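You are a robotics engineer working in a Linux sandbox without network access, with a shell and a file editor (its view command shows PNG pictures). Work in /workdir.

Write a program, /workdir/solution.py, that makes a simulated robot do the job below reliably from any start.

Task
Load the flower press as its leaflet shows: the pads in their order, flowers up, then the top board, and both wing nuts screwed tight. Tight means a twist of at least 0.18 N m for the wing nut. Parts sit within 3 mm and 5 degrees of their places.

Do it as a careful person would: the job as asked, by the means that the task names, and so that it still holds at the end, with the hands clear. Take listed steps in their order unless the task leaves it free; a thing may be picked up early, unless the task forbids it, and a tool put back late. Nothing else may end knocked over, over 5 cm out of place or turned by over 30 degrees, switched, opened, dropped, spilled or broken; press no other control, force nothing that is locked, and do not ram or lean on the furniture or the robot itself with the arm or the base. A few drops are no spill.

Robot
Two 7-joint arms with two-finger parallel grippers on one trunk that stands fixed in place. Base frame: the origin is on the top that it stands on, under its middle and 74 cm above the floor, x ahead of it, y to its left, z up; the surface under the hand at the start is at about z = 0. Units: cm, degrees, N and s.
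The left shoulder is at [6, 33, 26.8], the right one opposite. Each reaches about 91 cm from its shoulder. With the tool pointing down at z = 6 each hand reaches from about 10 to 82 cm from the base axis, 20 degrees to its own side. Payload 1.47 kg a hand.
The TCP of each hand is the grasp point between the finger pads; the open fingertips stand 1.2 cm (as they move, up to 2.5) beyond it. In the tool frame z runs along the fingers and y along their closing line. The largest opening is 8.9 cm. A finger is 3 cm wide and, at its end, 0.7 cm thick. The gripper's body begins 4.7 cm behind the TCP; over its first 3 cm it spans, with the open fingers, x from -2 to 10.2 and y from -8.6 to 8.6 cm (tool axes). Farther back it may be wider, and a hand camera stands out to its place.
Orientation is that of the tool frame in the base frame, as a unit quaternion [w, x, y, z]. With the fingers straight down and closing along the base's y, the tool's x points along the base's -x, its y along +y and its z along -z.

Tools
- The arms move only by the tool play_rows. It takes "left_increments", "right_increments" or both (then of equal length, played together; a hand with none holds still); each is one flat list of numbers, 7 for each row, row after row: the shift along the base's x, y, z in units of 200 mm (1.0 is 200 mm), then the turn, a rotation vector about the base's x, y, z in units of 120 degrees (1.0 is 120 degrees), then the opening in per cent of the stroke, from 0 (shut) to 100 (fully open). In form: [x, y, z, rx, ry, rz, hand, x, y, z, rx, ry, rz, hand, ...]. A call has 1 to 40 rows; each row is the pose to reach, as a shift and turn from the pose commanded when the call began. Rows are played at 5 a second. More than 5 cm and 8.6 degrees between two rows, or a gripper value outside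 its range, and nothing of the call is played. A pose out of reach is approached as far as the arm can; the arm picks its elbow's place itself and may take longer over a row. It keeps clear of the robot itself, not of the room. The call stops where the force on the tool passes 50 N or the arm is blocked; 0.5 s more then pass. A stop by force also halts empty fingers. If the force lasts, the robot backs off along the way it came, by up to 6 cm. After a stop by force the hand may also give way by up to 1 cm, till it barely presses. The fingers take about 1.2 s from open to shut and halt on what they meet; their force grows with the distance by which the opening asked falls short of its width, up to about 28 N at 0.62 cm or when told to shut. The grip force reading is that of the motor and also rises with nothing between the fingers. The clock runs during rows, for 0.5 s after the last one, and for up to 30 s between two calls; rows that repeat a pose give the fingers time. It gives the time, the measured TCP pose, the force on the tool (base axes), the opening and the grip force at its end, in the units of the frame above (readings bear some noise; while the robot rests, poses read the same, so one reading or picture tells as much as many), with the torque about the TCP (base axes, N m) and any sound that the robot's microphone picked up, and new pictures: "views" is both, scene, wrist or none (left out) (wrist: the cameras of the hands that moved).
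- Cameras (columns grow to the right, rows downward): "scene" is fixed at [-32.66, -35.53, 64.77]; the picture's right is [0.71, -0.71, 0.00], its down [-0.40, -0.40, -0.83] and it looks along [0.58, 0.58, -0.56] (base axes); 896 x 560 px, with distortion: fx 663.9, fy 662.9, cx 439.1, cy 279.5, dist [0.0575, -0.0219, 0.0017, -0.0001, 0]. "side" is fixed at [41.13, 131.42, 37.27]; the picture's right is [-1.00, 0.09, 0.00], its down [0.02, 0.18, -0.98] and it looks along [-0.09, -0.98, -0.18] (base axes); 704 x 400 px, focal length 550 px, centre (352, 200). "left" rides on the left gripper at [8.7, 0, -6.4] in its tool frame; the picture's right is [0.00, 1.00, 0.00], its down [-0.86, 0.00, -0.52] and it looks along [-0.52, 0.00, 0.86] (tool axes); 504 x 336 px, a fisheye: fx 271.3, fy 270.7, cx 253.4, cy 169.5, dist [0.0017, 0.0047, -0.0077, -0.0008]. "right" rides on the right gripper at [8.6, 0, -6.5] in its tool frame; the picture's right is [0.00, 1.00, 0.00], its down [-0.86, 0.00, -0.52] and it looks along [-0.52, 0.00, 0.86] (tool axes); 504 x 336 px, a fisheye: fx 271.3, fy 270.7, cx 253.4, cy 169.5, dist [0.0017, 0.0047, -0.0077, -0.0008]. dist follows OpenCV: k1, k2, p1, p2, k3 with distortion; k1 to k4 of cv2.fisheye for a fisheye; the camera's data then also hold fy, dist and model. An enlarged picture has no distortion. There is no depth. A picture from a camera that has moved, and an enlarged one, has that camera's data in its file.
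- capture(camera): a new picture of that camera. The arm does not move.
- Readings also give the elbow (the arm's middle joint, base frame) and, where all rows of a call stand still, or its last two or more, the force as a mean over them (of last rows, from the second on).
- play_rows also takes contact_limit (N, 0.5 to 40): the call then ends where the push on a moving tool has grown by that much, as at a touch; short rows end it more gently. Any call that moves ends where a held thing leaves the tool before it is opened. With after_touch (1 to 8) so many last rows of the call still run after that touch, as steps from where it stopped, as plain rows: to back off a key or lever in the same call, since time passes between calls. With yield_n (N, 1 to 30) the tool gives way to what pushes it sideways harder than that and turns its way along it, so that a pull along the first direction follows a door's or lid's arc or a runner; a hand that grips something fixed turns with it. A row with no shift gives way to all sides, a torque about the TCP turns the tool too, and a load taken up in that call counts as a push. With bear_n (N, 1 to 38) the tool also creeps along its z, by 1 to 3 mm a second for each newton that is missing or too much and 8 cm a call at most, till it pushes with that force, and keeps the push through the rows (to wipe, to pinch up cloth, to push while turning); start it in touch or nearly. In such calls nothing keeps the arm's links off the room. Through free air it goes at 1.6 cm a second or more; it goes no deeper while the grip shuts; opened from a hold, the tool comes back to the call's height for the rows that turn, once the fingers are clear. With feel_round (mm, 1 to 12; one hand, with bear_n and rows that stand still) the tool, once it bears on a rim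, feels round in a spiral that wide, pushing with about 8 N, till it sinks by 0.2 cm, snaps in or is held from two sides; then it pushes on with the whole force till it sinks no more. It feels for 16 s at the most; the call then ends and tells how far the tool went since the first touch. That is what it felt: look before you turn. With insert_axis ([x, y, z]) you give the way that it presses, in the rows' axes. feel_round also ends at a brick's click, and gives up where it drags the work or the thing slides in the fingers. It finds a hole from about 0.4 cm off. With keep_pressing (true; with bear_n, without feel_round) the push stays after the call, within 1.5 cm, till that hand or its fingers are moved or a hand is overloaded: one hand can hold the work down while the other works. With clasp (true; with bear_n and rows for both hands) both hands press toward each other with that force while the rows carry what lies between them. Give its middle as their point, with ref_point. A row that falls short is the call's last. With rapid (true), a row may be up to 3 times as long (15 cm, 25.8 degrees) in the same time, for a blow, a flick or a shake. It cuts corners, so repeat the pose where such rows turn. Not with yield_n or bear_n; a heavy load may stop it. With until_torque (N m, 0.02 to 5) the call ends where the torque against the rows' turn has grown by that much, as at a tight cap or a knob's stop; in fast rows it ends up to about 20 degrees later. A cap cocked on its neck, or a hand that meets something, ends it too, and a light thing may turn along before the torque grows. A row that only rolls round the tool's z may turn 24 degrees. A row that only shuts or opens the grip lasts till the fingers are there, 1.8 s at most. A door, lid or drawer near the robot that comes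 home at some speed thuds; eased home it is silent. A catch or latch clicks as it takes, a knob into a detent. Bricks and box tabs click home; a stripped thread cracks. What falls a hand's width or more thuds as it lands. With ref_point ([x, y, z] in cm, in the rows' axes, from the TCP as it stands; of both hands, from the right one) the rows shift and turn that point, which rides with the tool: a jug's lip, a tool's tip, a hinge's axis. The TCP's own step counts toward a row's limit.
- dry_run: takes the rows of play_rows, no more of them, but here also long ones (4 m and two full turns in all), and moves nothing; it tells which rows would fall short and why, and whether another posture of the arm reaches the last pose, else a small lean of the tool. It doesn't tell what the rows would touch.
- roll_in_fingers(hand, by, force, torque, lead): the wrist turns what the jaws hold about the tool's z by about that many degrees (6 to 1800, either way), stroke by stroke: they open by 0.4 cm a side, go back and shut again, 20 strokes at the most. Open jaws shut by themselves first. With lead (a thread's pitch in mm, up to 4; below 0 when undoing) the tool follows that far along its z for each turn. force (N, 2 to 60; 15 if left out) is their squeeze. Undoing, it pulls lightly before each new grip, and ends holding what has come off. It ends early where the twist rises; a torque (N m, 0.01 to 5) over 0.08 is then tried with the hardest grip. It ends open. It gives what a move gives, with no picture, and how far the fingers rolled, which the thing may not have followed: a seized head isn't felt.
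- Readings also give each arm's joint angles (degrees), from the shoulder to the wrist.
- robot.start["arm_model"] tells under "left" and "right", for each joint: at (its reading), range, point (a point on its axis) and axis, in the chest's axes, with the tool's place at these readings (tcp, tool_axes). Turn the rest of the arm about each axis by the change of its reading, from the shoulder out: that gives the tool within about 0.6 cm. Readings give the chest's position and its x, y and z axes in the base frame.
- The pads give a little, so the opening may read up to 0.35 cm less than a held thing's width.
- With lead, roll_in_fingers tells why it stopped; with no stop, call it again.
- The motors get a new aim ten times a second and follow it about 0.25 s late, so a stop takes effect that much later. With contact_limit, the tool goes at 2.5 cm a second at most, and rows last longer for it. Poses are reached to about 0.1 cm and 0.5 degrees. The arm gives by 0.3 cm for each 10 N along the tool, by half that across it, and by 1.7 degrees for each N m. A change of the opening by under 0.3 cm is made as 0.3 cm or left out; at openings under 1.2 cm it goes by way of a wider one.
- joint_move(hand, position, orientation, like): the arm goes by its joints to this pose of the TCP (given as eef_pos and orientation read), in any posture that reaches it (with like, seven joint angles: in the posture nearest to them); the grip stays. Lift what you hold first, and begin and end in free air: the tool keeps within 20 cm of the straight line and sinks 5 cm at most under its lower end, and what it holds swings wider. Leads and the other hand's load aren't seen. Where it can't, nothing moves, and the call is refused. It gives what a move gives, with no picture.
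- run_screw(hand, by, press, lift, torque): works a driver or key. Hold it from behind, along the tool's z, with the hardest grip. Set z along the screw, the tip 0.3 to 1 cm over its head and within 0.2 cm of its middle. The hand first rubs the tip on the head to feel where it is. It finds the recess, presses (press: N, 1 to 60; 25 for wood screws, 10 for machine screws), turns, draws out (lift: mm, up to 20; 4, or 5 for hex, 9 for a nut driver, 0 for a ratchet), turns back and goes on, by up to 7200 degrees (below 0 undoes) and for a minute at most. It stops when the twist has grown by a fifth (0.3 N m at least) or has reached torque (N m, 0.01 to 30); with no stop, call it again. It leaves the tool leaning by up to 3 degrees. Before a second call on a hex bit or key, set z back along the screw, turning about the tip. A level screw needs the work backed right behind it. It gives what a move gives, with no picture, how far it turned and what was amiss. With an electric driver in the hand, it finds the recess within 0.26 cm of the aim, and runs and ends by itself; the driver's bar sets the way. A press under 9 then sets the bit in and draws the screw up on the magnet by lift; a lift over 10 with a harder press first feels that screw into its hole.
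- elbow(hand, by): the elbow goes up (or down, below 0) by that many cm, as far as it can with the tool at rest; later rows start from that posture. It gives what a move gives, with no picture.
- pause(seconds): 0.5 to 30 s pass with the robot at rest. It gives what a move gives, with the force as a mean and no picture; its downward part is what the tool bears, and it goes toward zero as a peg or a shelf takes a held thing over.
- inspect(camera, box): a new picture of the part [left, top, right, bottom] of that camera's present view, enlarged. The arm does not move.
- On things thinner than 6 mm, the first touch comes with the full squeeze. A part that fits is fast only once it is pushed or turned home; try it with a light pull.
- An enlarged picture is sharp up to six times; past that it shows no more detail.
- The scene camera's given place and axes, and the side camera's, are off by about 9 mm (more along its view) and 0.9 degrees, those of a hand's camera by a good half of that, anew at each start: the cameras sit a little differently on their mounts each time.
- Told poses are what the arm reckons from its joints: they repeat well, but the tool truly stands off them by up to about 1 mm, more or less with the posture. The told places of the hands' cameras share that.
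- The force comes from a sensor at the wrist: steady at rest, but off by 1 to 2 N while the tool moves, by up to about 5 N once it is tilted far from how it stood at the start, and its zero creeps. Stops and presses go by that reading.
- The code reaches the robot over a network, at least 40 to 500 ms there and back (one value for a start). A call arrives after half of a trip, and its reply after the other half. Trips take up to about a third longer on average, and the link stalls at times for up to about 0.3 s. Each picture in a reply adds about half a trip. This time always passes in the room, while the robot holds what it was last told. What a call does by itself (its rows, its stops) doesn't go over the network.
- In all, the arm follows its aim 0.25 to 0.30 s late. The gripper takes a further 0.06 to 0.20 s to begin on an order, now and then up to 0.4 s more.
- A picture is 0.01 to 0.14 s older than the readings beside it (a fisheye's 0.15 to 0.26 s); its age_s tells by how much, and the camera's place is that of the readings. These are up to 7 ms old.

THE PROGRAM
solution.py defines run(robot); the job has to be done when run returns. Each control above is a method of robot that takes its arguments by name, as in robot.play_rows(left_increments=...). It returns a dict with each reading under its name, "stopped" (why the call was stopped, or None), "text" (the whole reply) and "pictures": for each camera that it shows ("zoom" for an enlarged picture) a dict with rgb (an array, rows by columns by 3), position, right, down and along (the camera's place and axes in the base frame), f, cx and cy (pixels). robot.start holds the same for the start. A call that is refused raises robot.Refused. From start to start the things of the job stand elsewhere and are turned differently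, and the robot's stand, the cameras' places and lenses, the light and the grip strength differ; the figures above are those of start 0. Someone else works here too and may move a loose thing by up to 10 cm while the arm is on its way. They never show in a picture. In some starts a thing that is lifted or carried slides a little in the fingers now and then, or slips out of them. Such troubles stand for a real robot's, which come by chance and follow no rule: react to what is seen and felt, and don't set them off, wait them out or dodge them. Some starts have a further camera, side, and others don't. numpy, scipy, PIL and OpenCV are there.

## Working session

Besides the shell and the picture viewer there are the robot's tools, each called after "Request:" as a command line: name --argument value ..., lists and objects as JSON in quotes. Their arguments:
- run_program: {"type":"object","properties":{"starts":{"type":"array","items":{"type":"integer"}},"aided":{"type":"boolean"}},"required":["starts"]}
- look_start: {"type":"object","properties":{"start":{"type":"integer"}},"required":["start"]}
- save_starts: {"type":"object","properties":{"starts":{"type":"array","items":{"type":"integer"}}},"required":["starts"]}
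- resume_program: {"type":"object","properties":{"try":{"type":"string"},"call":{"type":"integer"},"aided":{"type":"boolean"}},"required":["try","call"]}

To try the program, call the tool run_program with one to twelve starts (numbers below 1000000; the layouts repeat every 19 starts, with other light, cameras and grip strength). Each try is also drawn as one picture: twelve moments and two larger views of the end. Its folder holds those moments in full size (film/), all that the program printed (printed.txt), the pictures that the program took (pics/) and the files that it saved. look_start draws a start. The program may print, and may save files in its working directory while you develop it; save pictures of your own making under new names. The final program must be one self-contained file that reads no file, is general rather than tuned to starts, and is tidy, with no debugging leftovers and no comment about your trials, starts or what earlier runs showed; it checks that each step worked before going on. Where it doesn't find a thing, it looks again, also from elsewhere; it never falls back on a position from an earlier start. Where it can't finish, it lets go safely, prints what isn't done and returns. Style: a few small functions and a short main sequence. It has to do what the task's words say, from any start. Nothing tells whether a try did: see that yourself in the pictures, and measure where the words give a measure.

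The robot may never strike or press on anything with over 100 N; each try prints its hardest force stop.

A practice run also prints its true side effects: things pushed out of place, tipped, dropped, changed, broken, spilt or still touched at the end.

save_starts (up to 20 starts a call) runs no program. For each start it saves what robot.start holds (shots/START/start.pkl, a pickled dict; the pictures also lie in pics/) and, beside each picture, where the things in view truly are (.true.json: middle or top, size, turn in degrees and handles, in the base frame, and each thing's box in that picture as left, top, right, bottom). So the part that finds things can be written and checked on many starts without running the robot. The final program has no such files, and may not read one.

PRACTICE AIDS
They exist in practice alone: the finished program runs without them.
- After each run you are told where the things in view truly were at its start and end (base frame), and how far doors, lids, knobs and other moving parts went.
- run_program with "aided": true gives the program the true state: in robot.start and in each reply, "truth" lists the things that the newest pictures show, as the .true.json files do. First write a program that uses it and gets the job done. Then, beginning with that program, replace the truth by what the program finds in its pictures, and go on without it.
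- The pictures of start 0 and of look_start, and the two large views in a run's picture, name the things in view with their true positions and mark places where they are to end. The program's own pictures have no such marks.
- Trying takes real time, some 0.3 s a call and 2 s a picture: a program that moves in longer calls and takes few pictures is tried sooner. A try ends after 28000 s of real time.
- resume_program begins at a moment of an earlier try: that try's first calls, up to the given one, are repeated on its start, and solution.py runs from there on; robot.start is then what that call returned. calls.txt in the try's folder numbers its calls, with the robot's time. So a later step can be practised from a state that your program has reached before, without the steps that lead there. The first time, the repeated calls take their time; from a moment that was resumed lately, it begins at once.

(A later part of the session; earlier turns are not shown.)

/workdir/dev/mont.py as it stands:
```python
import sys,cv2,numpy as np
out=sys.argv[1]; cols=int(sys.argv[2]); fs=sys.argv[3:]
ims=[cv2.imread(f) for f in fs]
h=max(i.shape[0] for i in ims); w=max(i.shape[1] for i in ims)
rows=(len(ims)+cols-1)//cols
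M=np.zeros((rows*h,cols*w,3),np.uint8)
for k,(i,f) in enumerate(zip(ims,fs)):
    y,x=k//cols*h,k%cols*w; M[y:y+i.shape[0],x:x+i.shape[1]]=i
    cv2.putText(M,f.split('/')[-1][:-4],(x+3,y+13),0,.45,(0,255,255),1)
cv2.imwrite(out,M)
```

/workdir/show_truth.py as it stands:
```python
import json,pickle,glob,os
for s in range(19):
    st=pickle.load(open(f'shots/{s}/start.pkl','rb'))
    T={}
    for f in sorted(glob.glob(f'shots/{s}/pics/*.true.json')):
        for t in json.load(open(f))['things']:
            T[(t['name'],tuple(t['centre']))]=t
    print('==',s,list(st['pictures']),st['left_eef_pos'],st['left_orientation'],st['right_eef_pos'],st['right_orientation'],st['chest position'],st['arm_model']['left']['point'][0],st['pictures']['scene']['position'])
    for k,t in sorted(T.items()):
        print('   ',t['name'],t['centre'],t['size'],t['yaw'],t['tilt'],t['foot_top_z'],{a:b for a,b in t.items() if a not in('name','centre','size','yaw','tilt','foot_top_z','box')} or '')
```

View /workdir/runs/008_start18/film.png

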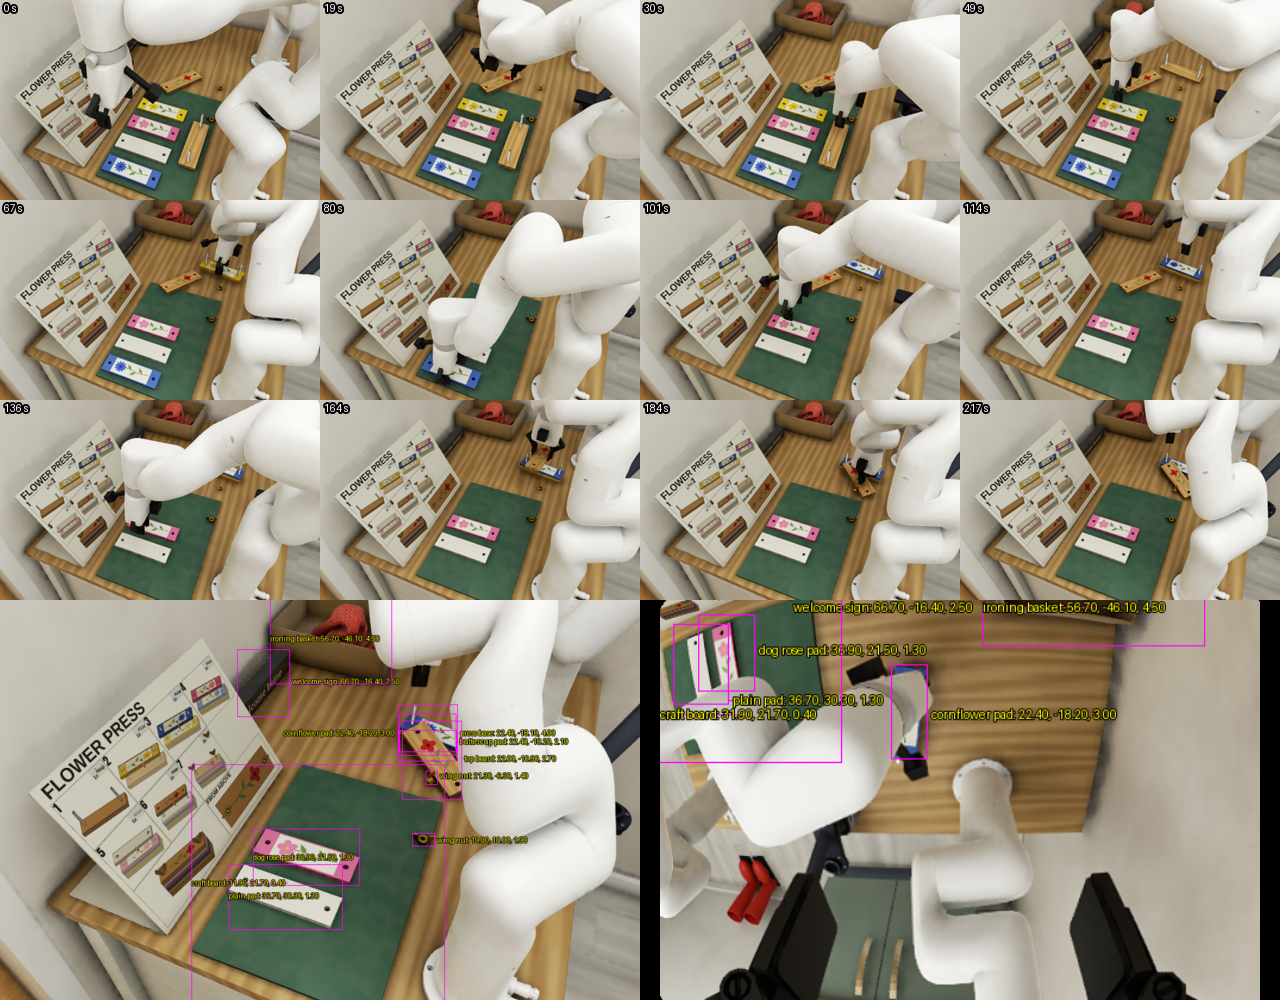

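```bash
cd /workdir && ls runs/008_start18 | tr '\n' ' '; cut -c1-200 runs/008_start18/calls.txt | sed -n 48,80p
```

```text
calls.txt film film.png log.pkl pics printed.txt solution.py x_00_L.png x_01_L.png x_02_L.png x_03_L.png x_04_L.png x_05_baselook.png x_06_base.png x_07_basecarry.png x_08_pre0.png x_09_look0.png x_10_over0.png x_11_placed0.png x_12_pre1.png x_13_look1.png x_14_over1.png x_15_placed1.png x_16_pre2.png x_17_look2.png x_18_over2.png x_19_placed2.png x_20_pre3.png x_21_look3.png x_22_over3.png x_23_placed3.png x_24_pre4.png x_25_look4.png x_26_over4.png x_27_placed4.png x_28_nut.png x_29_nutat.png x_30_nutover.png x_31_nutover.png 48 86.0 s joint_move
49 86.3 s capture
50 89.2 s joint_move
51 90.2 s play_rows
52 90.5 s capture
53 94.4 s play_rows
54 96.2 s play_rows
55 97.6 s play_rows
56 97.9 s capture
57 100.8 s joint_move
58 103.0 s play_rows
59 103.3 s capture
60 104.6 s play_rows
61 106.6 s play_rows
62 108.4 s play_rows
63 109.8 s play_rows
64 110.6 s joint_move
65 110.9 s capture
66 113.8 s joint_move
67 115.6 s play_rows
68 115.8 s capture
69 119.4 s play_rows
70 121.8 s play_rows
71 123.0 s play_rows
72 123.2 s capture
73 126.4 s joint_move
74 128.6 s play_rows
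75 128.9 s capture
76 130.2 s play_rows
77 132.2 s play_rows
78 134.7 s play_rows
79 136.4 s play_rows
80 138.6 s joint_move
```

```bash
cd /workdir && python3 dev/mont.py v/a.png 4 runs/008_start18/x_{08_pre0,09_look0,10_over0,11_placed0,25_look4,26_over4,27_placed4,07_basecarry}.png runs/008_start4/x_{14_over1,17_look2,18_over2,07_basecarry}.png && python3 - <<'E'
import pickle,numpy as np
for s in (18,4,0,13,9,6,16,12):
    L=pickle.load(open(f'runs/008_start{s}/log.pkl','rb'))
    names=['buttercup pad','cornflower pad','dog rose pad','plain pad','top board']
    out=[]
    for e in L:
        if e['tag'][:4] in('look','over'):
            k=int(e['tag'][4]); t=[t for t in e['truth'] if t['name']==names[k]]
            p=np.array(e['read']['left_eef_pos'])
            out.append((e['tag'],(np.array(t[0]['centre'])-p).round(1).tolist(),t[0]['tilt']) if t and e['read']['left_finger_gap']>1 else (e['tag'],None))
    print(s,out)
E
```

```text
18 [('look0', [0.1, 0.1, -1.9], 0), ('over0', [-0.0, 0.1, -1.9], 0), ('look1', [0.1, -0.0, -1.9], 0), ('over1', [0.1, -0.0, -2.0], 0), ('look2', None), ('over2', None), ('look3', None), ('over3', None), ('look4', [0.1, -0.1, -1.6], 1), ('over4', None)]
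4 [('look0', [-0.0, -0.1, -1.9], 0), ('over0', [-0.1, 0.0, -2.0], 0), ('look1', [0.0, -0.1, -2.0], 0), ('over1', [-0.0, -0.0, -1.9], 0), ('look2', [-0.0, 0.0, -2.4], 0), ('over2', [-0.0, 0.0, -2.3], 0), ('look3', None), ('over3', None), ('look4', [-0.0, -0.1, -1.7], 0), ('over4', [0.0, 0.0, -1.7], 0)]
0 [('look0', [-0.0, 0.0, -1.9], 0), ('over0', [0.0, 0.0, -2.0], 0), ('look1', [0.0, -0.1, -1.8], 0), ('over1', [0.0, -0.1, -1.9], 0), ('look2', [-0.0, -0.1, -1.9], 0), ('over2', [0.0, 0.0, -2.0], 0), ('look3', [-0.0, 0.1, -2.0], 0), ('over3', [-0.0, -0.0, -2.0], 0), ('look4', [-0.0, 0.0, -1.7], 0), ('over4', [-0.1, -0.0, -1.8], 1)]
13 [('look0', [-0.0, 0.0, -1.9], 0), ('over0', [-0.1, -0.0, -2.0], 0), ('look1', [0.0, -0.0, -1.9], 0), ('over1', [0.0, -0.0, -1.9], 0), ('look2', [-0.0, 0.0, -2.0], 0), ('over2', [-0.0, 0.0, -2.0], 0), ('look3', [0.0, -0.1, -1.9], 0), ('over3', [-0.0, -0.0, -2.0], 0), ('look4', [-0.0, 0.0, -1.7], 0), ('over4', [-0.0, 0.0, -1.7], 0)]
9 [('look0', [0.0, 0.1, -1.8], 0), ('over0', [0.0, 0.0, -1.9], 0), ('look1', [-0.0, 0.0, -1.9], 0), ('over1', [0.0, 0.0, -2.0], 0), ('look2', [-0.0, -0.0, -2.0], 0), ('over2', [0.1, 0.0, -2.1], 0), ('look3', [0.0, 0.0, -1.9], 0), ('over3', [0.0, -0.0, -2.0], 0), ('look4', [0.0, 0.0, -1.7], 2), ('over4', [0.0, 0.0, -1.7], 2)]
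6 [('look0', [0.0, -0.1, -2.0], 0), ('over0', [0.0, 0.0, -2.0], 0), ('look1', [0.1, -0.0, -2.0], 0), ('over1', [0.0, -0.0, -2.0], 0), ('look2', [0.0, -0.0, -1.9], 0), ('over2', [0.1, 0.0, -2.0], 0), ('look3', [0.1, -0.0, -1.9], 0), ('over3', [-0.0, -0.0, -1.9], 0), ('look4', [-0.0, -0.1, -1.8], 0), ('over4', [0.0, 0.1, -1.8], 0)]
16 [('look0', [0.1, 0.1, -1.9], 0), ('over0', [-0.1, 0.0, -1.9], 0), ('look1', [-0.1, -0.0, -1.9], 0), ('over1', [-0.1, -0.1, -2.0], 0), ('look2', [0.1, 0.1, -1.9], 0), ('over2', [-0.1, 0.0, -2.0], 0), ('look3', [0.1, -0.1, -1.9], 0), ('over3', [0.0, -0.1, -1.8], 0), ('look4', [0.1, 0.0, -1.7], 0), ('over4', [-0.1, -0.1, -1.8], 0)]
12 [('look0', [0.0, 0.0, -1.9], 0), ('over0', [0.0, 0.0, -2.0], 0), ('look1', [0.0, -0.0, -1.9], 0), ('over1', [0.0, -0.0, -1.9], 0), ('look2', [0.0, -0.0, -1.9], 0), ('over2', [0.1, 0.0, -2.0], 0), ('look3', [0.0, 0.0, -1.9], 1), ('over3', [0.0, 0.0, -2.0], 0), ('look4', [0.0, 0.1, -1.8], 0), ('over4', [-0.0, 0.0, -1.8], 0)]
```

View /workdir/v/a.png

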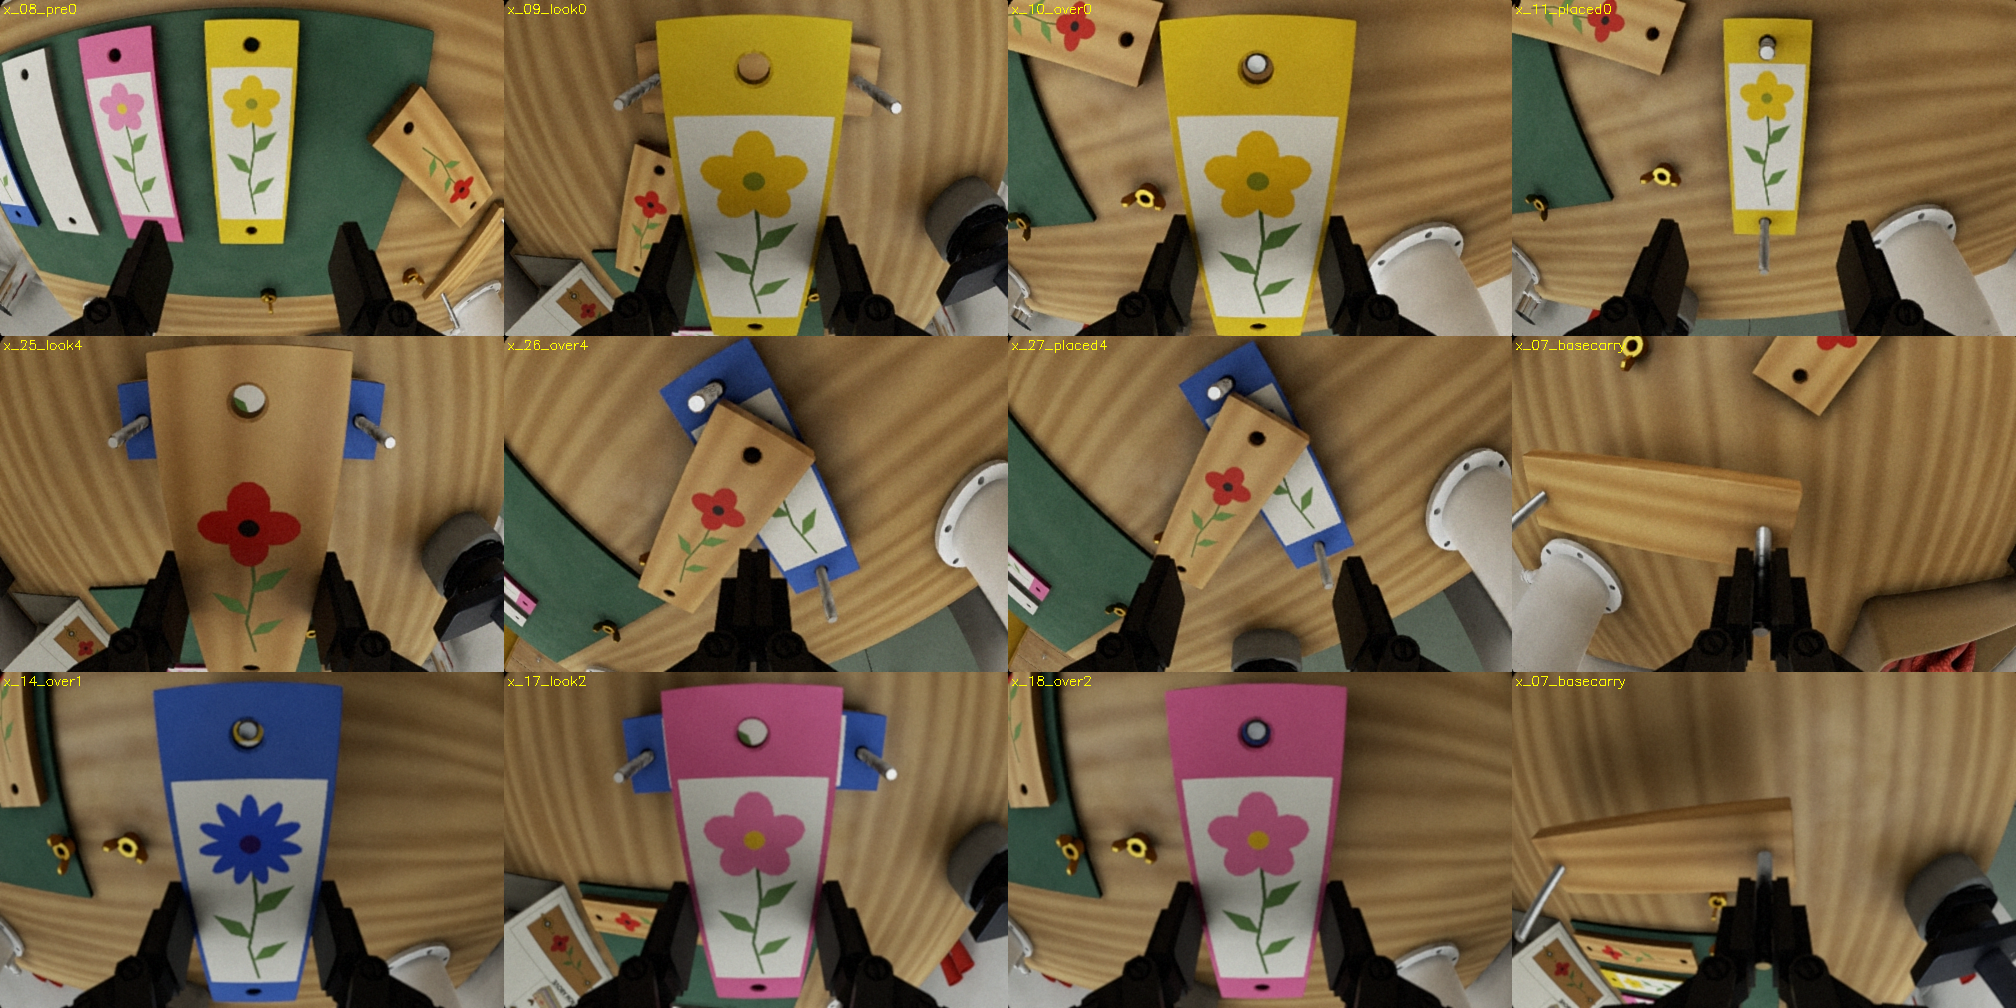

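```bash
cd /workdir
ls runs/007_start7 runs/007_start14 | tr '\n' ' '; python3 dev/mont.py v/a.png 4 runs/007_start{7,14,11}/x_*nut*.png
```

```text
runs/007_start14: calls.txt film film.png log.pkl pics printed.txt solution.py x_00_L.png x_01_L.png x_02_L.png x_03_L.png x_04_R.png x_05_R.png x_06_R.png x_07_R.png x_08_base.png x_09_baseheld.png x_10_press90.png x_11_press0.png x_12_nut.png x_13_nut.png x_14_nut.png x_15_nut.png  runs/007_start7: calls.txt film film.png log.pkl pics printed.txt solution.py x_00_L.png x_01_L.png x_02_L.png x_03_L.png x_04_R.png x_05_R.png x_06_R.png x_07_R.png x_08_base.png x_09_baseheld.png x_10_press90.png x_11_press0.png x_12_nut.png x_13_nut.png x_14_nut.png x_15_nut.png 
```

View /workdir/v/a.png

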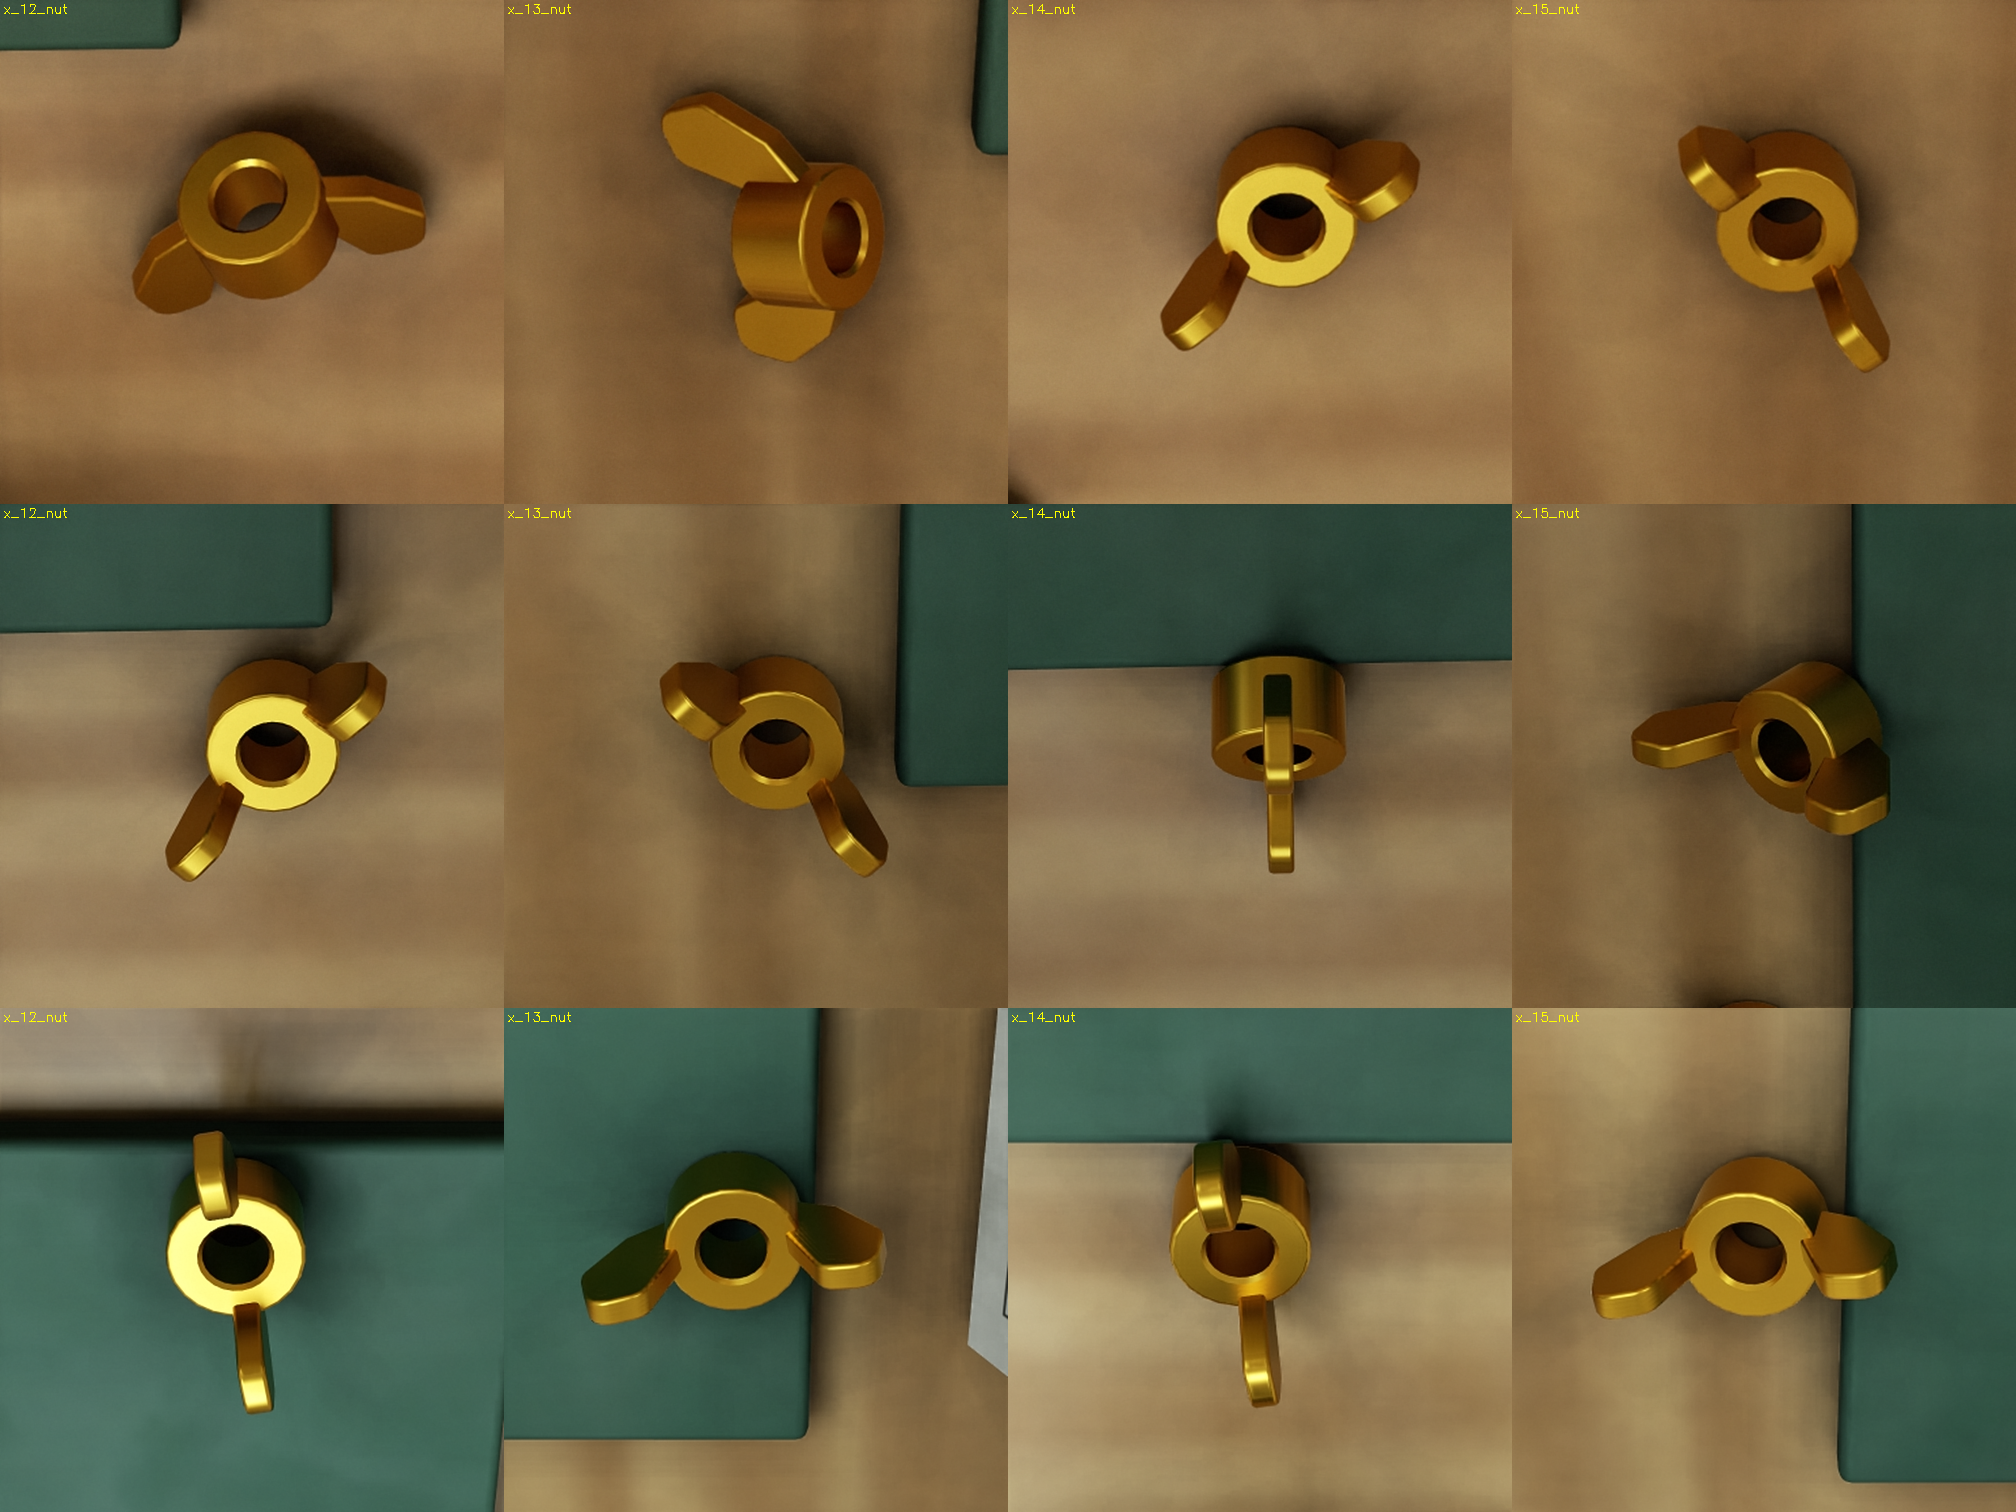

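```bash
cd /workdir && python3 dev/mont.py v/a.png 4 runs/008_start0/x_{28,29,30,31,32}_*.png runs/008_start9/x_{28,29,31}_*.png runs/008_start16/x_{29,31}_*.png runs/008_start6/x_{29,31}_*.png; ls runs/008_start0 runs/008_start16 | grep x_[23] | tr '\n' ' '
```

```text
x_20_pre3.png x_21_look3.png x_22_over3.png x_23_placed3.png x_24_pre4.png x_25_look4.png x_26_over4.png x_27_placed4.png x_28_nut.png x_29_nutat.png x_30_nutover.png x_31_nutover.png x_32_socket.png x_33_done.png x_34_done.png x_35_nut.png x_36_nutat.png x_37_nutover.png x_38_nutover.png x_39_socket.png x_20_pre3.png x_21_look3.png x_22_over3.png x_23_placed3.png x_24_pre4.png x_25_look4.png x_26_over4.png x_27_placed4.png x_28_nut.png x_29_nutat.png x_30_nutover.png x_31_nutover.png x_32_socket.png x_33_done.png x_34_done.png x_35_nut.png x_36_nutat.png x_37_nutover.png x_38_nutover.png x_39_socket.png 
```

View /workdir/v/a.png

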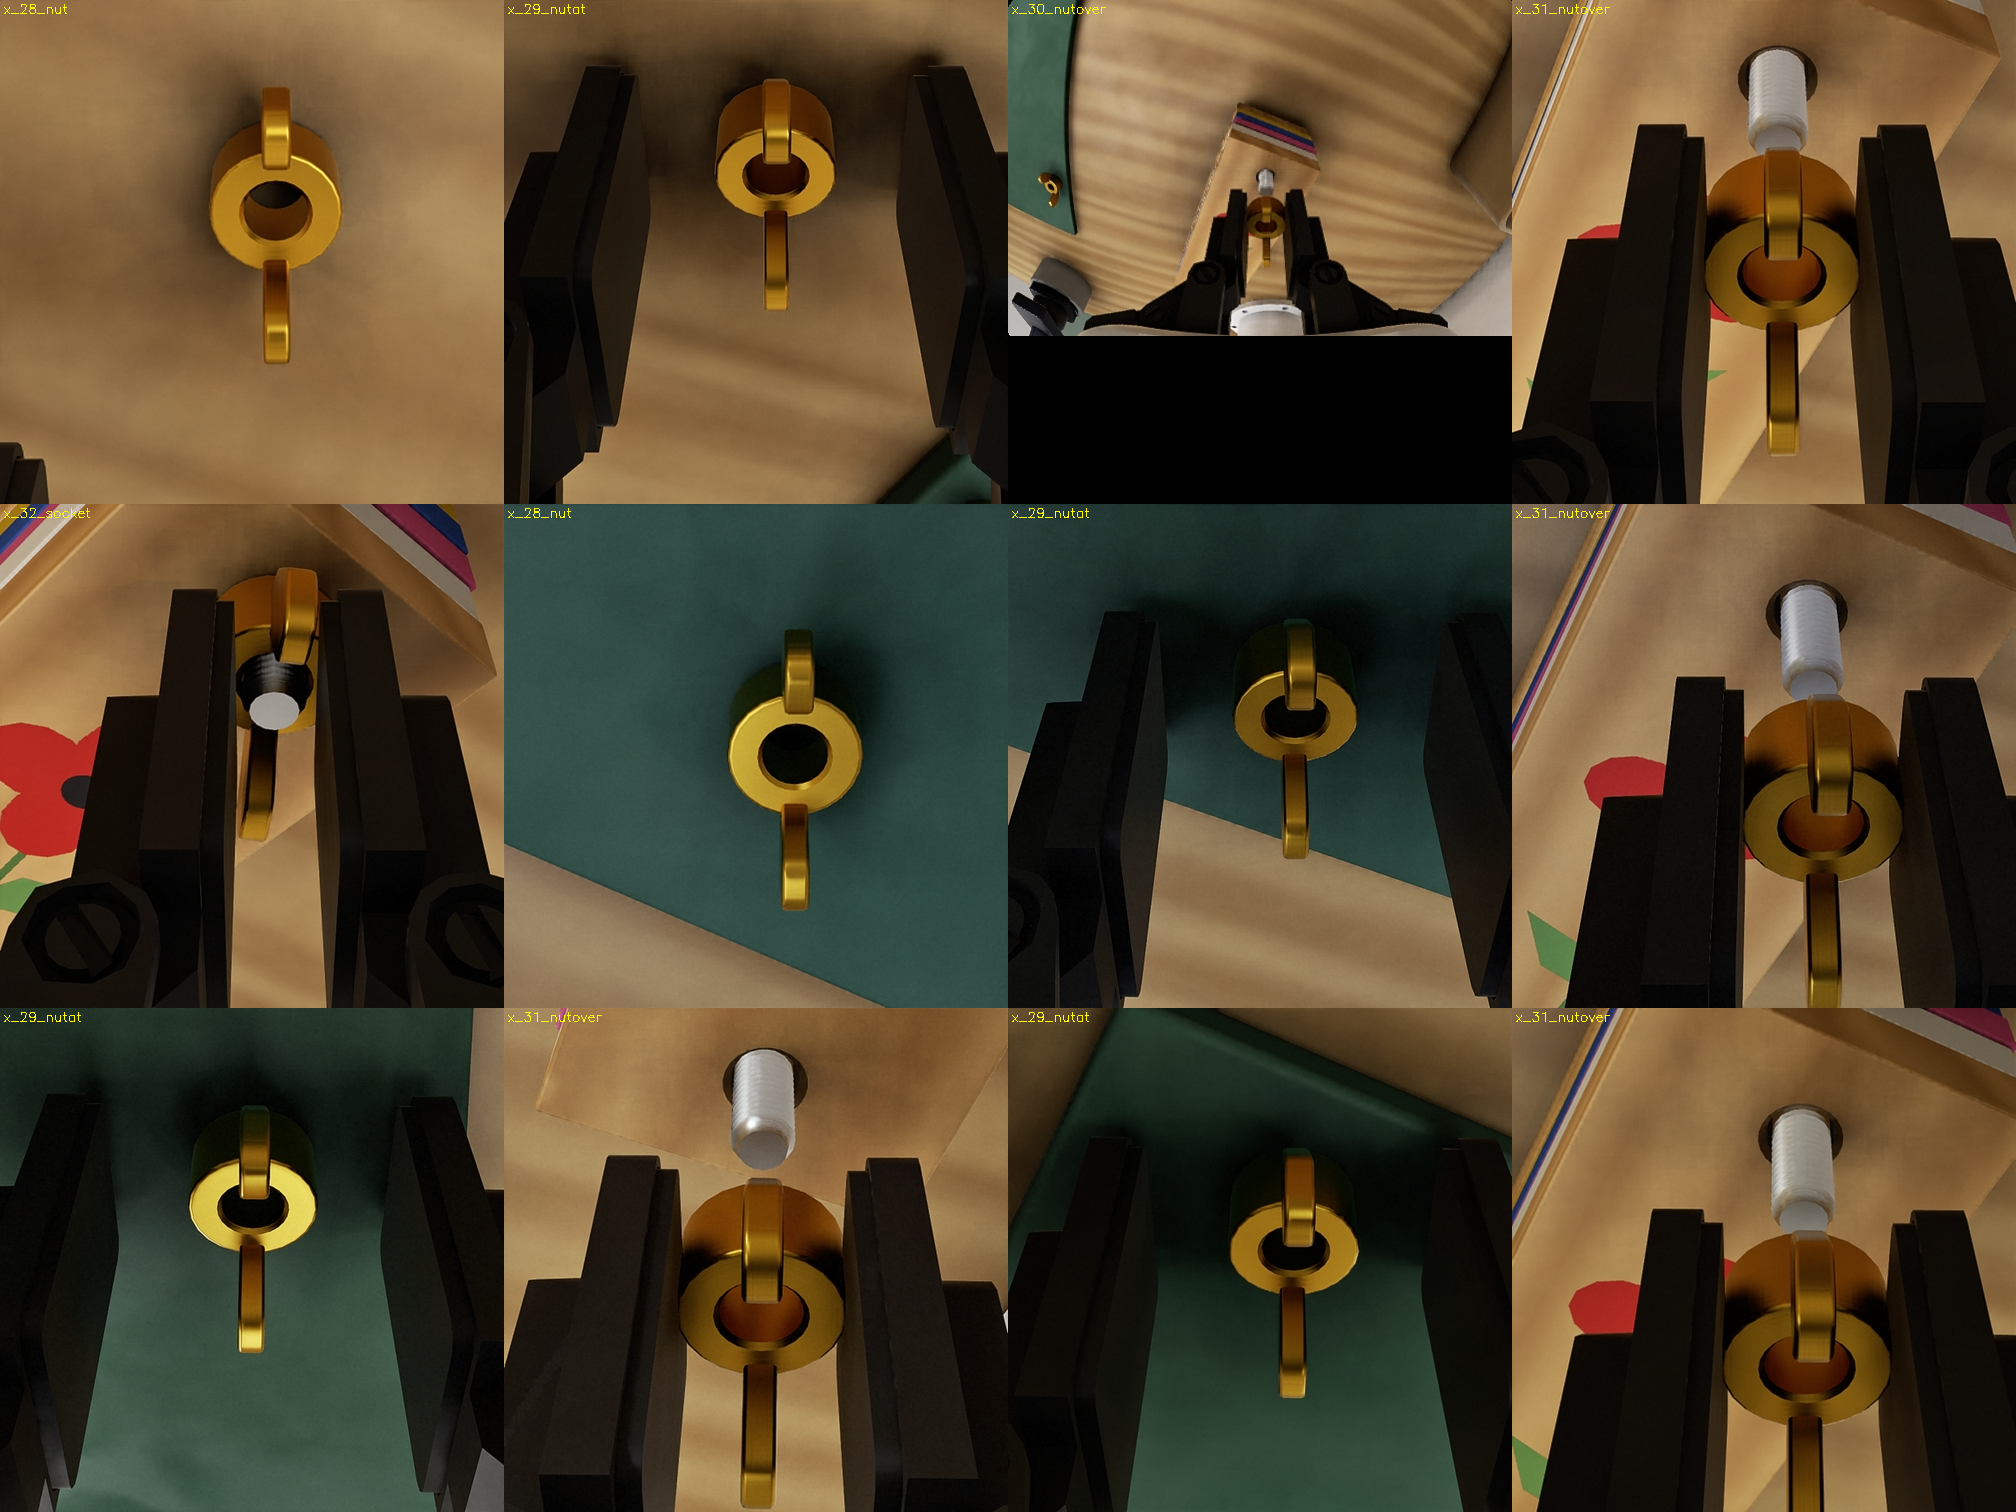

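```bash
cd /workdir && python3 - <<'E'
import pickle,numpy as np,json
s=pickle.load(open('shots/0/start.pkl','rb'))
for h in ('left','right'):
    print(h,{k:np.round(v,2).tolist() for k,v in s['arm_model'][h].items()})
print(s.keys())
E
python3 show_truth.py | cut -c1-260 | head -70
```

```text
== 0 ['scene', 'right', 'left', 'side'] [38.58, 47.6, 33.35] [0.0, 0.0, 1.0, 0.0] [45.36, 9.13, 29.08] [0.0, 0.0, 1.0, 0.0] [-0.02, -0.0, 26.82] [6.0, 33.0, 0.0] [-32.66 -35.53  64.77]
    buttercup pad [33.7, 8.4, 1.3] [18.0, 5.6, 0.9] 0.0 0 [0.8, 1.7] 
    cornflower pad [33.7, 35.4, 1.3] [18.0, 5.6, 0.9] 0.0 0 [0.8, 1.7] 
    craft board [28.8, 17.8, 0.4] [45.0, 29.5, 0.8] -90.0 0 [0.0, 0.8] 
    dog rose pad [33.7, 17.4, 1.3] [18.0, 5.6, 0.9] 0.0 0 [0.8, 1.7] 
    leaflet [55.4, 17.9, 13.3] [42.0, 19.3, 26.5] -90.0 0 [0.0, 26.5] 
    plain pad [33.7, 26.4, 1.3] [18.0, 5.6, 0.9] 0.0 0 [0.8, 1.7] 
    press base [18.3, 18.9, 4.8] [18.0, 5.6, 8.0] -90.0 0 [0.8, 8.8] 
    top board [38.3, -7.7, 1.2] [18.0, 5.6, 1.2] -84.0 4 [0.0, 2.4] 
    welcome sign [61.7, -21.4, 2.5] [30.0, 3.6, 5.0] -90.0 0 [0.0, 5.0] 
    wing nut [14.6, -11.6, 1.1] [3.9, 1.8, 2.2] -155.0 0 [0.0, 2.2] 
    wing nut [22.1, -3.1, 1.9] [3.9, 1.8, 2.2] 19.0 0 [0.8, 3.0] 
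== 1 ['scene', 'right', 'left', 'side'] [39.23, 46.47, 35.09] [0.0, 0.001, 1.0, 0.0] [45.88, 6.1, 26.81] [0.0, 0.001, 1.0, 0.0] [0.0, -0.01, 26.8] [6.0, 33.0, 0.0] [-17.53 -33.41  66.95]
    buttercup pad [38.1, 18.9, 1.3] [18.0, 5.6, 0.9] 0.0 0 [0.8, 1.7] 
    cornflower pad [38.3, 45.9, 1.3] [18.0, 5.6, 0.9] 0.0 0 [0.8, 1.7] 
    craft board [33.2, 28.3, 0.4] [45.0, 29.5, 0.8] -90.0 0 [0.0, 0.8] 
    dog rose pad [17.8, -1.8, 0.5] [18.0, 5.6, 0.9] 170.0 0 [0.0, 0.9] 
    leaflet [60.3, 27.7, 13.3] [42.0, 19.3, 26.5] -88.0 0 [0.0, 26.5] 
    plain pad [38.2, 36.9, 1.3] [18.0, 5.6, 0.9] 0.0 0 [0.8, 1.7] 
    press base [21.5, 30.8, 4.8] [18.0, 5.6, 8.0] 76.0 0 [0.8, 8.8] 
    top board [38.0, 9.9, 1.4] [18.0, 5.6, 1.2] 0.0 0 [0.8, 2.0] 
    welcome sign [66.7, -11.4, 2.5] [30.0, 3.6, 5.0] -90.0 0 [0.0, 5.0] 
    wing nut [24.7, 9.6, 1.9] [3.9, 1.8, 2.2] -169.0 0 [0.8, 3.0] 
    wing nut [41.2, -3.4, 1.1] [3.9, 1.8, 2.2] -62.0 0 [0.0, 2.2] 
== 2 ['scene', 'right', 'left', 'side'] [44.56, 46.72, 25.02] [0.0, 0.001, 1.0, 0.001] [39.04, 3.15, 27.78] [0.0, 0.0, 1.0, 0.0] [0.01, 0.01, 26.82] [6.0, 33.0, 0.0] [23.39 88.81 62.88]
    buttercup pad [33.4, 7.9, 1.3] [18.0, 5.6, 0.9] -2.0 0 [0.8, 1.7] 
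    cornflower pad [34.2, 34.9, 1.3] [18.0, 5.6, 0.9] -2.0 0 [0.8, 1.7] 
    craft board [28.7, 17.5, 0.4] [45.0, 29.5, 0.8] -92.0 0 [0.0, 0.8] 
    dog rose pad [33.7, 16.9, 1.3] [18.0, 5.6, 0.9] -2.0 0 [0.8, 1.7] 
    leaflet [55.4, 17.9, 13.3] [42.0, 19.3, 26.5] -90.0 0 [0.0, 26.5] 
    plain pad [33.9, 25.9, 1.3] [18.0, 5.6, 0.9] -2.0 0 [0.8, 1.7] 
    press base [13.0, 17.4, 4.5] [18.0, 5.6, 8.0] -35.0 4 [-0.1, 9.2] 
    top board [36.0, -13.1, 0.6] [18.0, 5.6, 1.2] 16.0 0 [0.0, 1.2] 
    welcome sign [61.7, -21.4, 2.5] [30.0, 3.6, 5.0] -90.0 0 [0.0, 5.0] 
    wing nut [20.5, -12.5, 1.1] [3.9, 1.8, 2.2] -35.0 0 [0.0, 2.2] 
    wing nut [22.3, -0.6, 1.9] [3.9, 1.8, 2.2] 74.0 0 [0.8, 3.0] 
== 3 ['scene', 'right', 'left', 'side'] [38.18, 51.49, 31.25] [0.0, 0.001, 1.0, 0.0] [39.01, 3.84, 32.47] [0.001, 0.001, 1.0, 0.001] [0.01, 0.0, 26.81] [6.0, 33.0, 0.0] [-13.9  -29.92  84.6 ]
    buttercup pad [33.3, 9.4, 1.3] [18.0, 5.6, 0.9] 2.0 0 [0.8, 1.7] 
    cornflower pad [32.5, 36.4, 1.3] [18.0, 5.6, 0.9] 2.0 0 [0.8, 1.7] 
    craft board [28.1, 18.6, 0.4] [45.0, 29.5, 0.8] -88.0 0 [0.0, 0.8] 
    dog rose pad [33.1, 18.4, 1.3] [18.0, 5.6, 0.9] 2.0 0 [0.8, 1.7] 
    leaflet [55.1, 17.9, 13.3] [42.0, 19.3, 26.5] -89.0 0 [0.0, 26.5] 
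    plain pad [32.8, 27.4, 1.3] [18.0, 5.6, 0.9] 2.0 0 [0.8, 1.7] 
    press base [14.7, 12.4, 4.7] [18.0, 5.6, 8.0] 127.0 3 [0.3, 9.1] 
    top board [34.5, -9.4, 1.1] [18.0, 5.6, 1.2] -113.0 3 [0.0, 2.2] 
    wing nut [15.8, -12.0, 1.1] [3.9, 1.8, 2.2] -110.0 0 [0.0, 2.2] 
    wing nut [22.0, -3.6, 1.9] [3.9, 1.8, 2.2] -174.0 0 [0.8, 3.0] 
== 4 ['scene', 'right', 'left', 'side'] [36.38, 52.79, 35.74] [0.001, 0.001, 1.0, 0.001] [38.79, 5.29, 35.84] [0.0, 0.0, 1.0, 0.0] [-0.01, -0.01, 26.8] [6.0, 33.0, 0.0] [  3.3  -19.37  85.12]
    buttercup pad [38.2, 19.1, 1.3] [18.0, 5.6, 0.9] 0.0 0 [0.8, 1.7] 
    cornflower pad [38.0, 46.1, 1.3] [18.0, 5.6, 0.9] 0.0 0 [0.8, 1.7] 
    craft board [33.2, 28.5, 0.4] [45.0, 29.5, 0.8] -90.0 0 [0.0, 0.8] 
    dog rose pad [38.2, 28.1, 1.3] [18.0, 5.6, 0.9] 0.0 0 [0.8, 1.7] 
    leaflet [60.4, 27.9, 13.3] [42.0, 19.3, 26.5] -90.0 0 [0.0, 26.5] 
    plain pad [38.1, 37.1, 1.3] [18.0, 5.6, 0.9] 0.0 0 [0.8, 1.7] 
    press base [18.8, 17.8, 4.7] [18.0, 5.6, 8.0] -92.0 7 [0.3, 9.0] 
    top board [38.3, 10.1, 1.4] [18.0, 5.6, 1.2] 0.0 0 [0.8, 2.0] 
    wing nut [25.0, 6.5, 1.9] [3.9, 1.8, 2.2] 0.0 0 [0.8, 3.0] 
    wing nut [25.3, 0.1, 1.1] [3.9, 1.8, 2.2] -108.0 0 [0.0, 2.2] 
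== 5 ['scene', 'right', 'left', 'side'] [44.86, 31.76, 25.03] [0.0, 0.0, 1.0, 0.0] [38.27, -8.43, 33.23] [0.001, 0.0, 1.0, 0.001] [0.01, -0.0, 26.79] [6.0, 33.0, 0.0] [-24.06 -40.51  75.05]
    buttercup pad [33.7, 8.4, 1.3] [18.0, 5.6, 0.9] 0.0 0 [0.8, 1.7] 
    cornflower pad [33.7, 35.4, 1.3] [18.0, 5.6, 0.9] 0.0 0 [0.8, 1.7] 
    craft board [28.8, 17.8, 0.4] [45.0, 29.5, 0.8] -90.0 0 [0.0, 0.8] 
    dog rose pad [14.4, 18.4, 1.3] [18.0, 5.6, 0.9] 50.0 0 [0.8, 1.7] 
    leaflet [55.4, 17.9, 13.3] [42.0, 19.3, 26.5] -90.0 0 [0.0, 26.5] 
    plain pad [33.7, 26.4, 1.3] [18.0, 5.6, 0.9] 0.0 0 [0.8, 1.7] 
    press base [15.5, -10.5, 4.4] [18.0, 5.6, 8.0] -75.0 3 [0.0, 8.9] 
    top board [33.7, -0.6, 1.4] [18.0, 5.6, 1.2] 0.0 0 [0.8, 2.0] 
    welcome sign [61.7, -21.4, 2.5] [30.0, 3.6, 5.0] -90.0 0 [0.0, 5.0] 
    wing nut [24.9, -9.2, 1.1] [3.9, 1.8, 2.2] 86.0 0 [0.0, 2.2] 
    wing nut [35.2, -9.6, 1.1] [3.9, 1.8, 2.2] 135.0 0 [0.0, 2.2] Traceback (most recent call last):
  File "<stdin>", line 4, in <module>
    return _wrapfunc(a, 'round', decimals=decimals, out=out)
    return _wrapit(obj, method, *args, **kwds)
    result = getattr(arr, method)(*args, **kwds)
numpy._core._exceptions._UFuncOutputCastingError: Cannot cast ufunc 'multiply' output from dtype('float64') to dtype('bool') with casting rule 'same_kind'
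Exception ignored on flushing sys.stdout:
BrokenPipeError: [Errno 32] Broken pipe
```

```bash
cd /workdir && python3 - <<'E'
import pickle,numpy as np,json,glob
s=pickle.load(open('shots/0/start.pkl','rb'))
for h in ('left','right'):
    print(h,s['arm_model'][h])
print(s.keys())
import matplotlib
E
python3 - <<'E'
import json,cv2,numpy as np,glob
tiles=[]
for s in range(19):
    T={}
    for f in glob.glob(f'/workdir/shots/{s}/**/*.true.json',recursive=True):
        d=json.load(open(f)); d=d if isinstance(d,list) else d.get('things',d)
        for t in d: T[(t['name'],tuple(t['centre']))]=t
    im=np.full((400,400,3),255,np.uint8); S=3.2
    px=lambda p:(int(200-(p[1]-0)*S),int(330-p[0]*S))
    col={'buttercup pad':(0,200,230),'cornflower pad':(220,80,0),'dog rose pad':(180,100,255),'plain pad':(120,120,120),'top board':(0,0,200),'press base':(0,60,120),'wing nut':(0,0,0),'craft board':(0,140,0)}
    for t in T.values():
        a=np.radians(t['yaw']); u=np.array([np.cos(a),np.sin(a)]); v=np.array([-u[1],u[0]]); c=np.array(t['centre'][:2])
        P=[px(c+u*t['size'][0]/2*i+v*t['size'][1]/2*j) for i,j in((1,1),(1,-1),(-1,-1),(-1,1))]
        cv2.polylines(im,[np.array(P)],True,col.get(t['name'],(200,0,200)),2 if t['name'] in col else 1)
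    for c in((6,33),(6,-33)):
        cv2.circle(im,px(c),int(24*S),(200,200,200),1); cv2.circle(im,px(c),int(6.5*S),(0,0,0),1)
    cv2.circle(im,px((0,0)),int(6*S),(0,0,0),1)
    cv2.putText(im,str(s),(5,20),0,.7,(0,0,0),2); tiles.append(im[80:370])
tiles.append(tiles[0]*0)
cv2.imwrite('/workdir/v/lay.png',np.vstack([np.hstack(tiles[i:i+5]) for i in range(0,20,5)]))
E
```

```text
left {'at': [-44.37, -24.81, 15.99, 122.57, 6.71, 81.45, 149.18], 'range': [[-175.0, 175.0], [-116.0, 118.0], [-175.0, 175.0], [-3.0, 181.0], [-175.0, 175.0], [-95.0, 178.0], [-175.0, 175.0]], 'point': [[6.0, 33.0, 0.0], [6.0, 33.0, 0.0], [-2.79, 24.4, 26.6], [1.5, 26.57, 28.72], [32.04, 43.72, 31.23], [32.04, 43.72, 31.23], [38.57, 47.61, 21.53]], 'axis': [[0.0, 0.0, -1.0], [-0.6993, 0.7148, 0.0], [0.2999, 0.2934, -0.9077], [-0.4935, 0.862, 0.1156], [-0.8495, -0.5062, 0.1487], [-0.5119, 0.859, 0.0001], [0.0001, 0.0, 1.0]], 'slides': [False, False, False, False, False, False, False], 'tcp': [38.57, 47.61, 6.55], 'tool_axes': [[-1.0, 0.0005, 0.0001], [0.0005, 1.0, 0.0], [-0.0001, 0.0, -1.0]]}
right {'at': [42.14, 20.14, 6.12, 80.69, -2.16, 79.31, -131.69], 'range': [[-175.0, 175.0], [-116.0, 118.0], [-175.0, 175.0], [-3.0, 181.0], [-175.0, 175.0], [-95.0, 178.0], [-175.0, 175.0]], 'point': [[6.0, -33.0, 0.0], [6.0, -33.0, 0.0], [13.48, -26.23, 27.51], [16.74, -22.53, 25.72], [40.3, 3.47, 26.96], [40.3, 3.47, 26.96], [45.36, 9.14, 17.26]], 'axis': [[0.0, 0.0, 1.0], [-0.6709, 0.7415, 0.0], [0.2553, 0.231, 0.9389], [-0.7413, 0.6701, 0.0367], [0.6538, 0.7335, -0.1858], [-0.7465, 0.6654, -0.0003], [0.0, -0.0004, -1.0]], 'slides': [False, False, False, False, False, False, False], 'tcp': [45.36, 9.14, 2.28], 'tool_axes': [[-1.0, 0.0003, 0.0], [0.0003, 1.0, -0.0004], [0.0, -0.0004, -1.0]]}
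dict_keys(['stopped', 'text', 'clock', 'left_eef_pos', 'left_orientation', 'left_wrist_force', 'left_moment', 'left_finger_gap', 'left_finger_force', 'left_joint angles', 'left_elbow', 'right_eef_pos', 'right_orientation', 'right_wrist_force', 'right_moment', 'right_finger_gap', 'right_finger_force', 'right_joint angles', 'right_elbow', 'chest position', 'chest axes', 'pictures', 'arm_model'])Traceback (most recent call last):
  File "<stdin>", line 6, in <module>
ModuleNotFoundError: No module named 'matplotlib'
```

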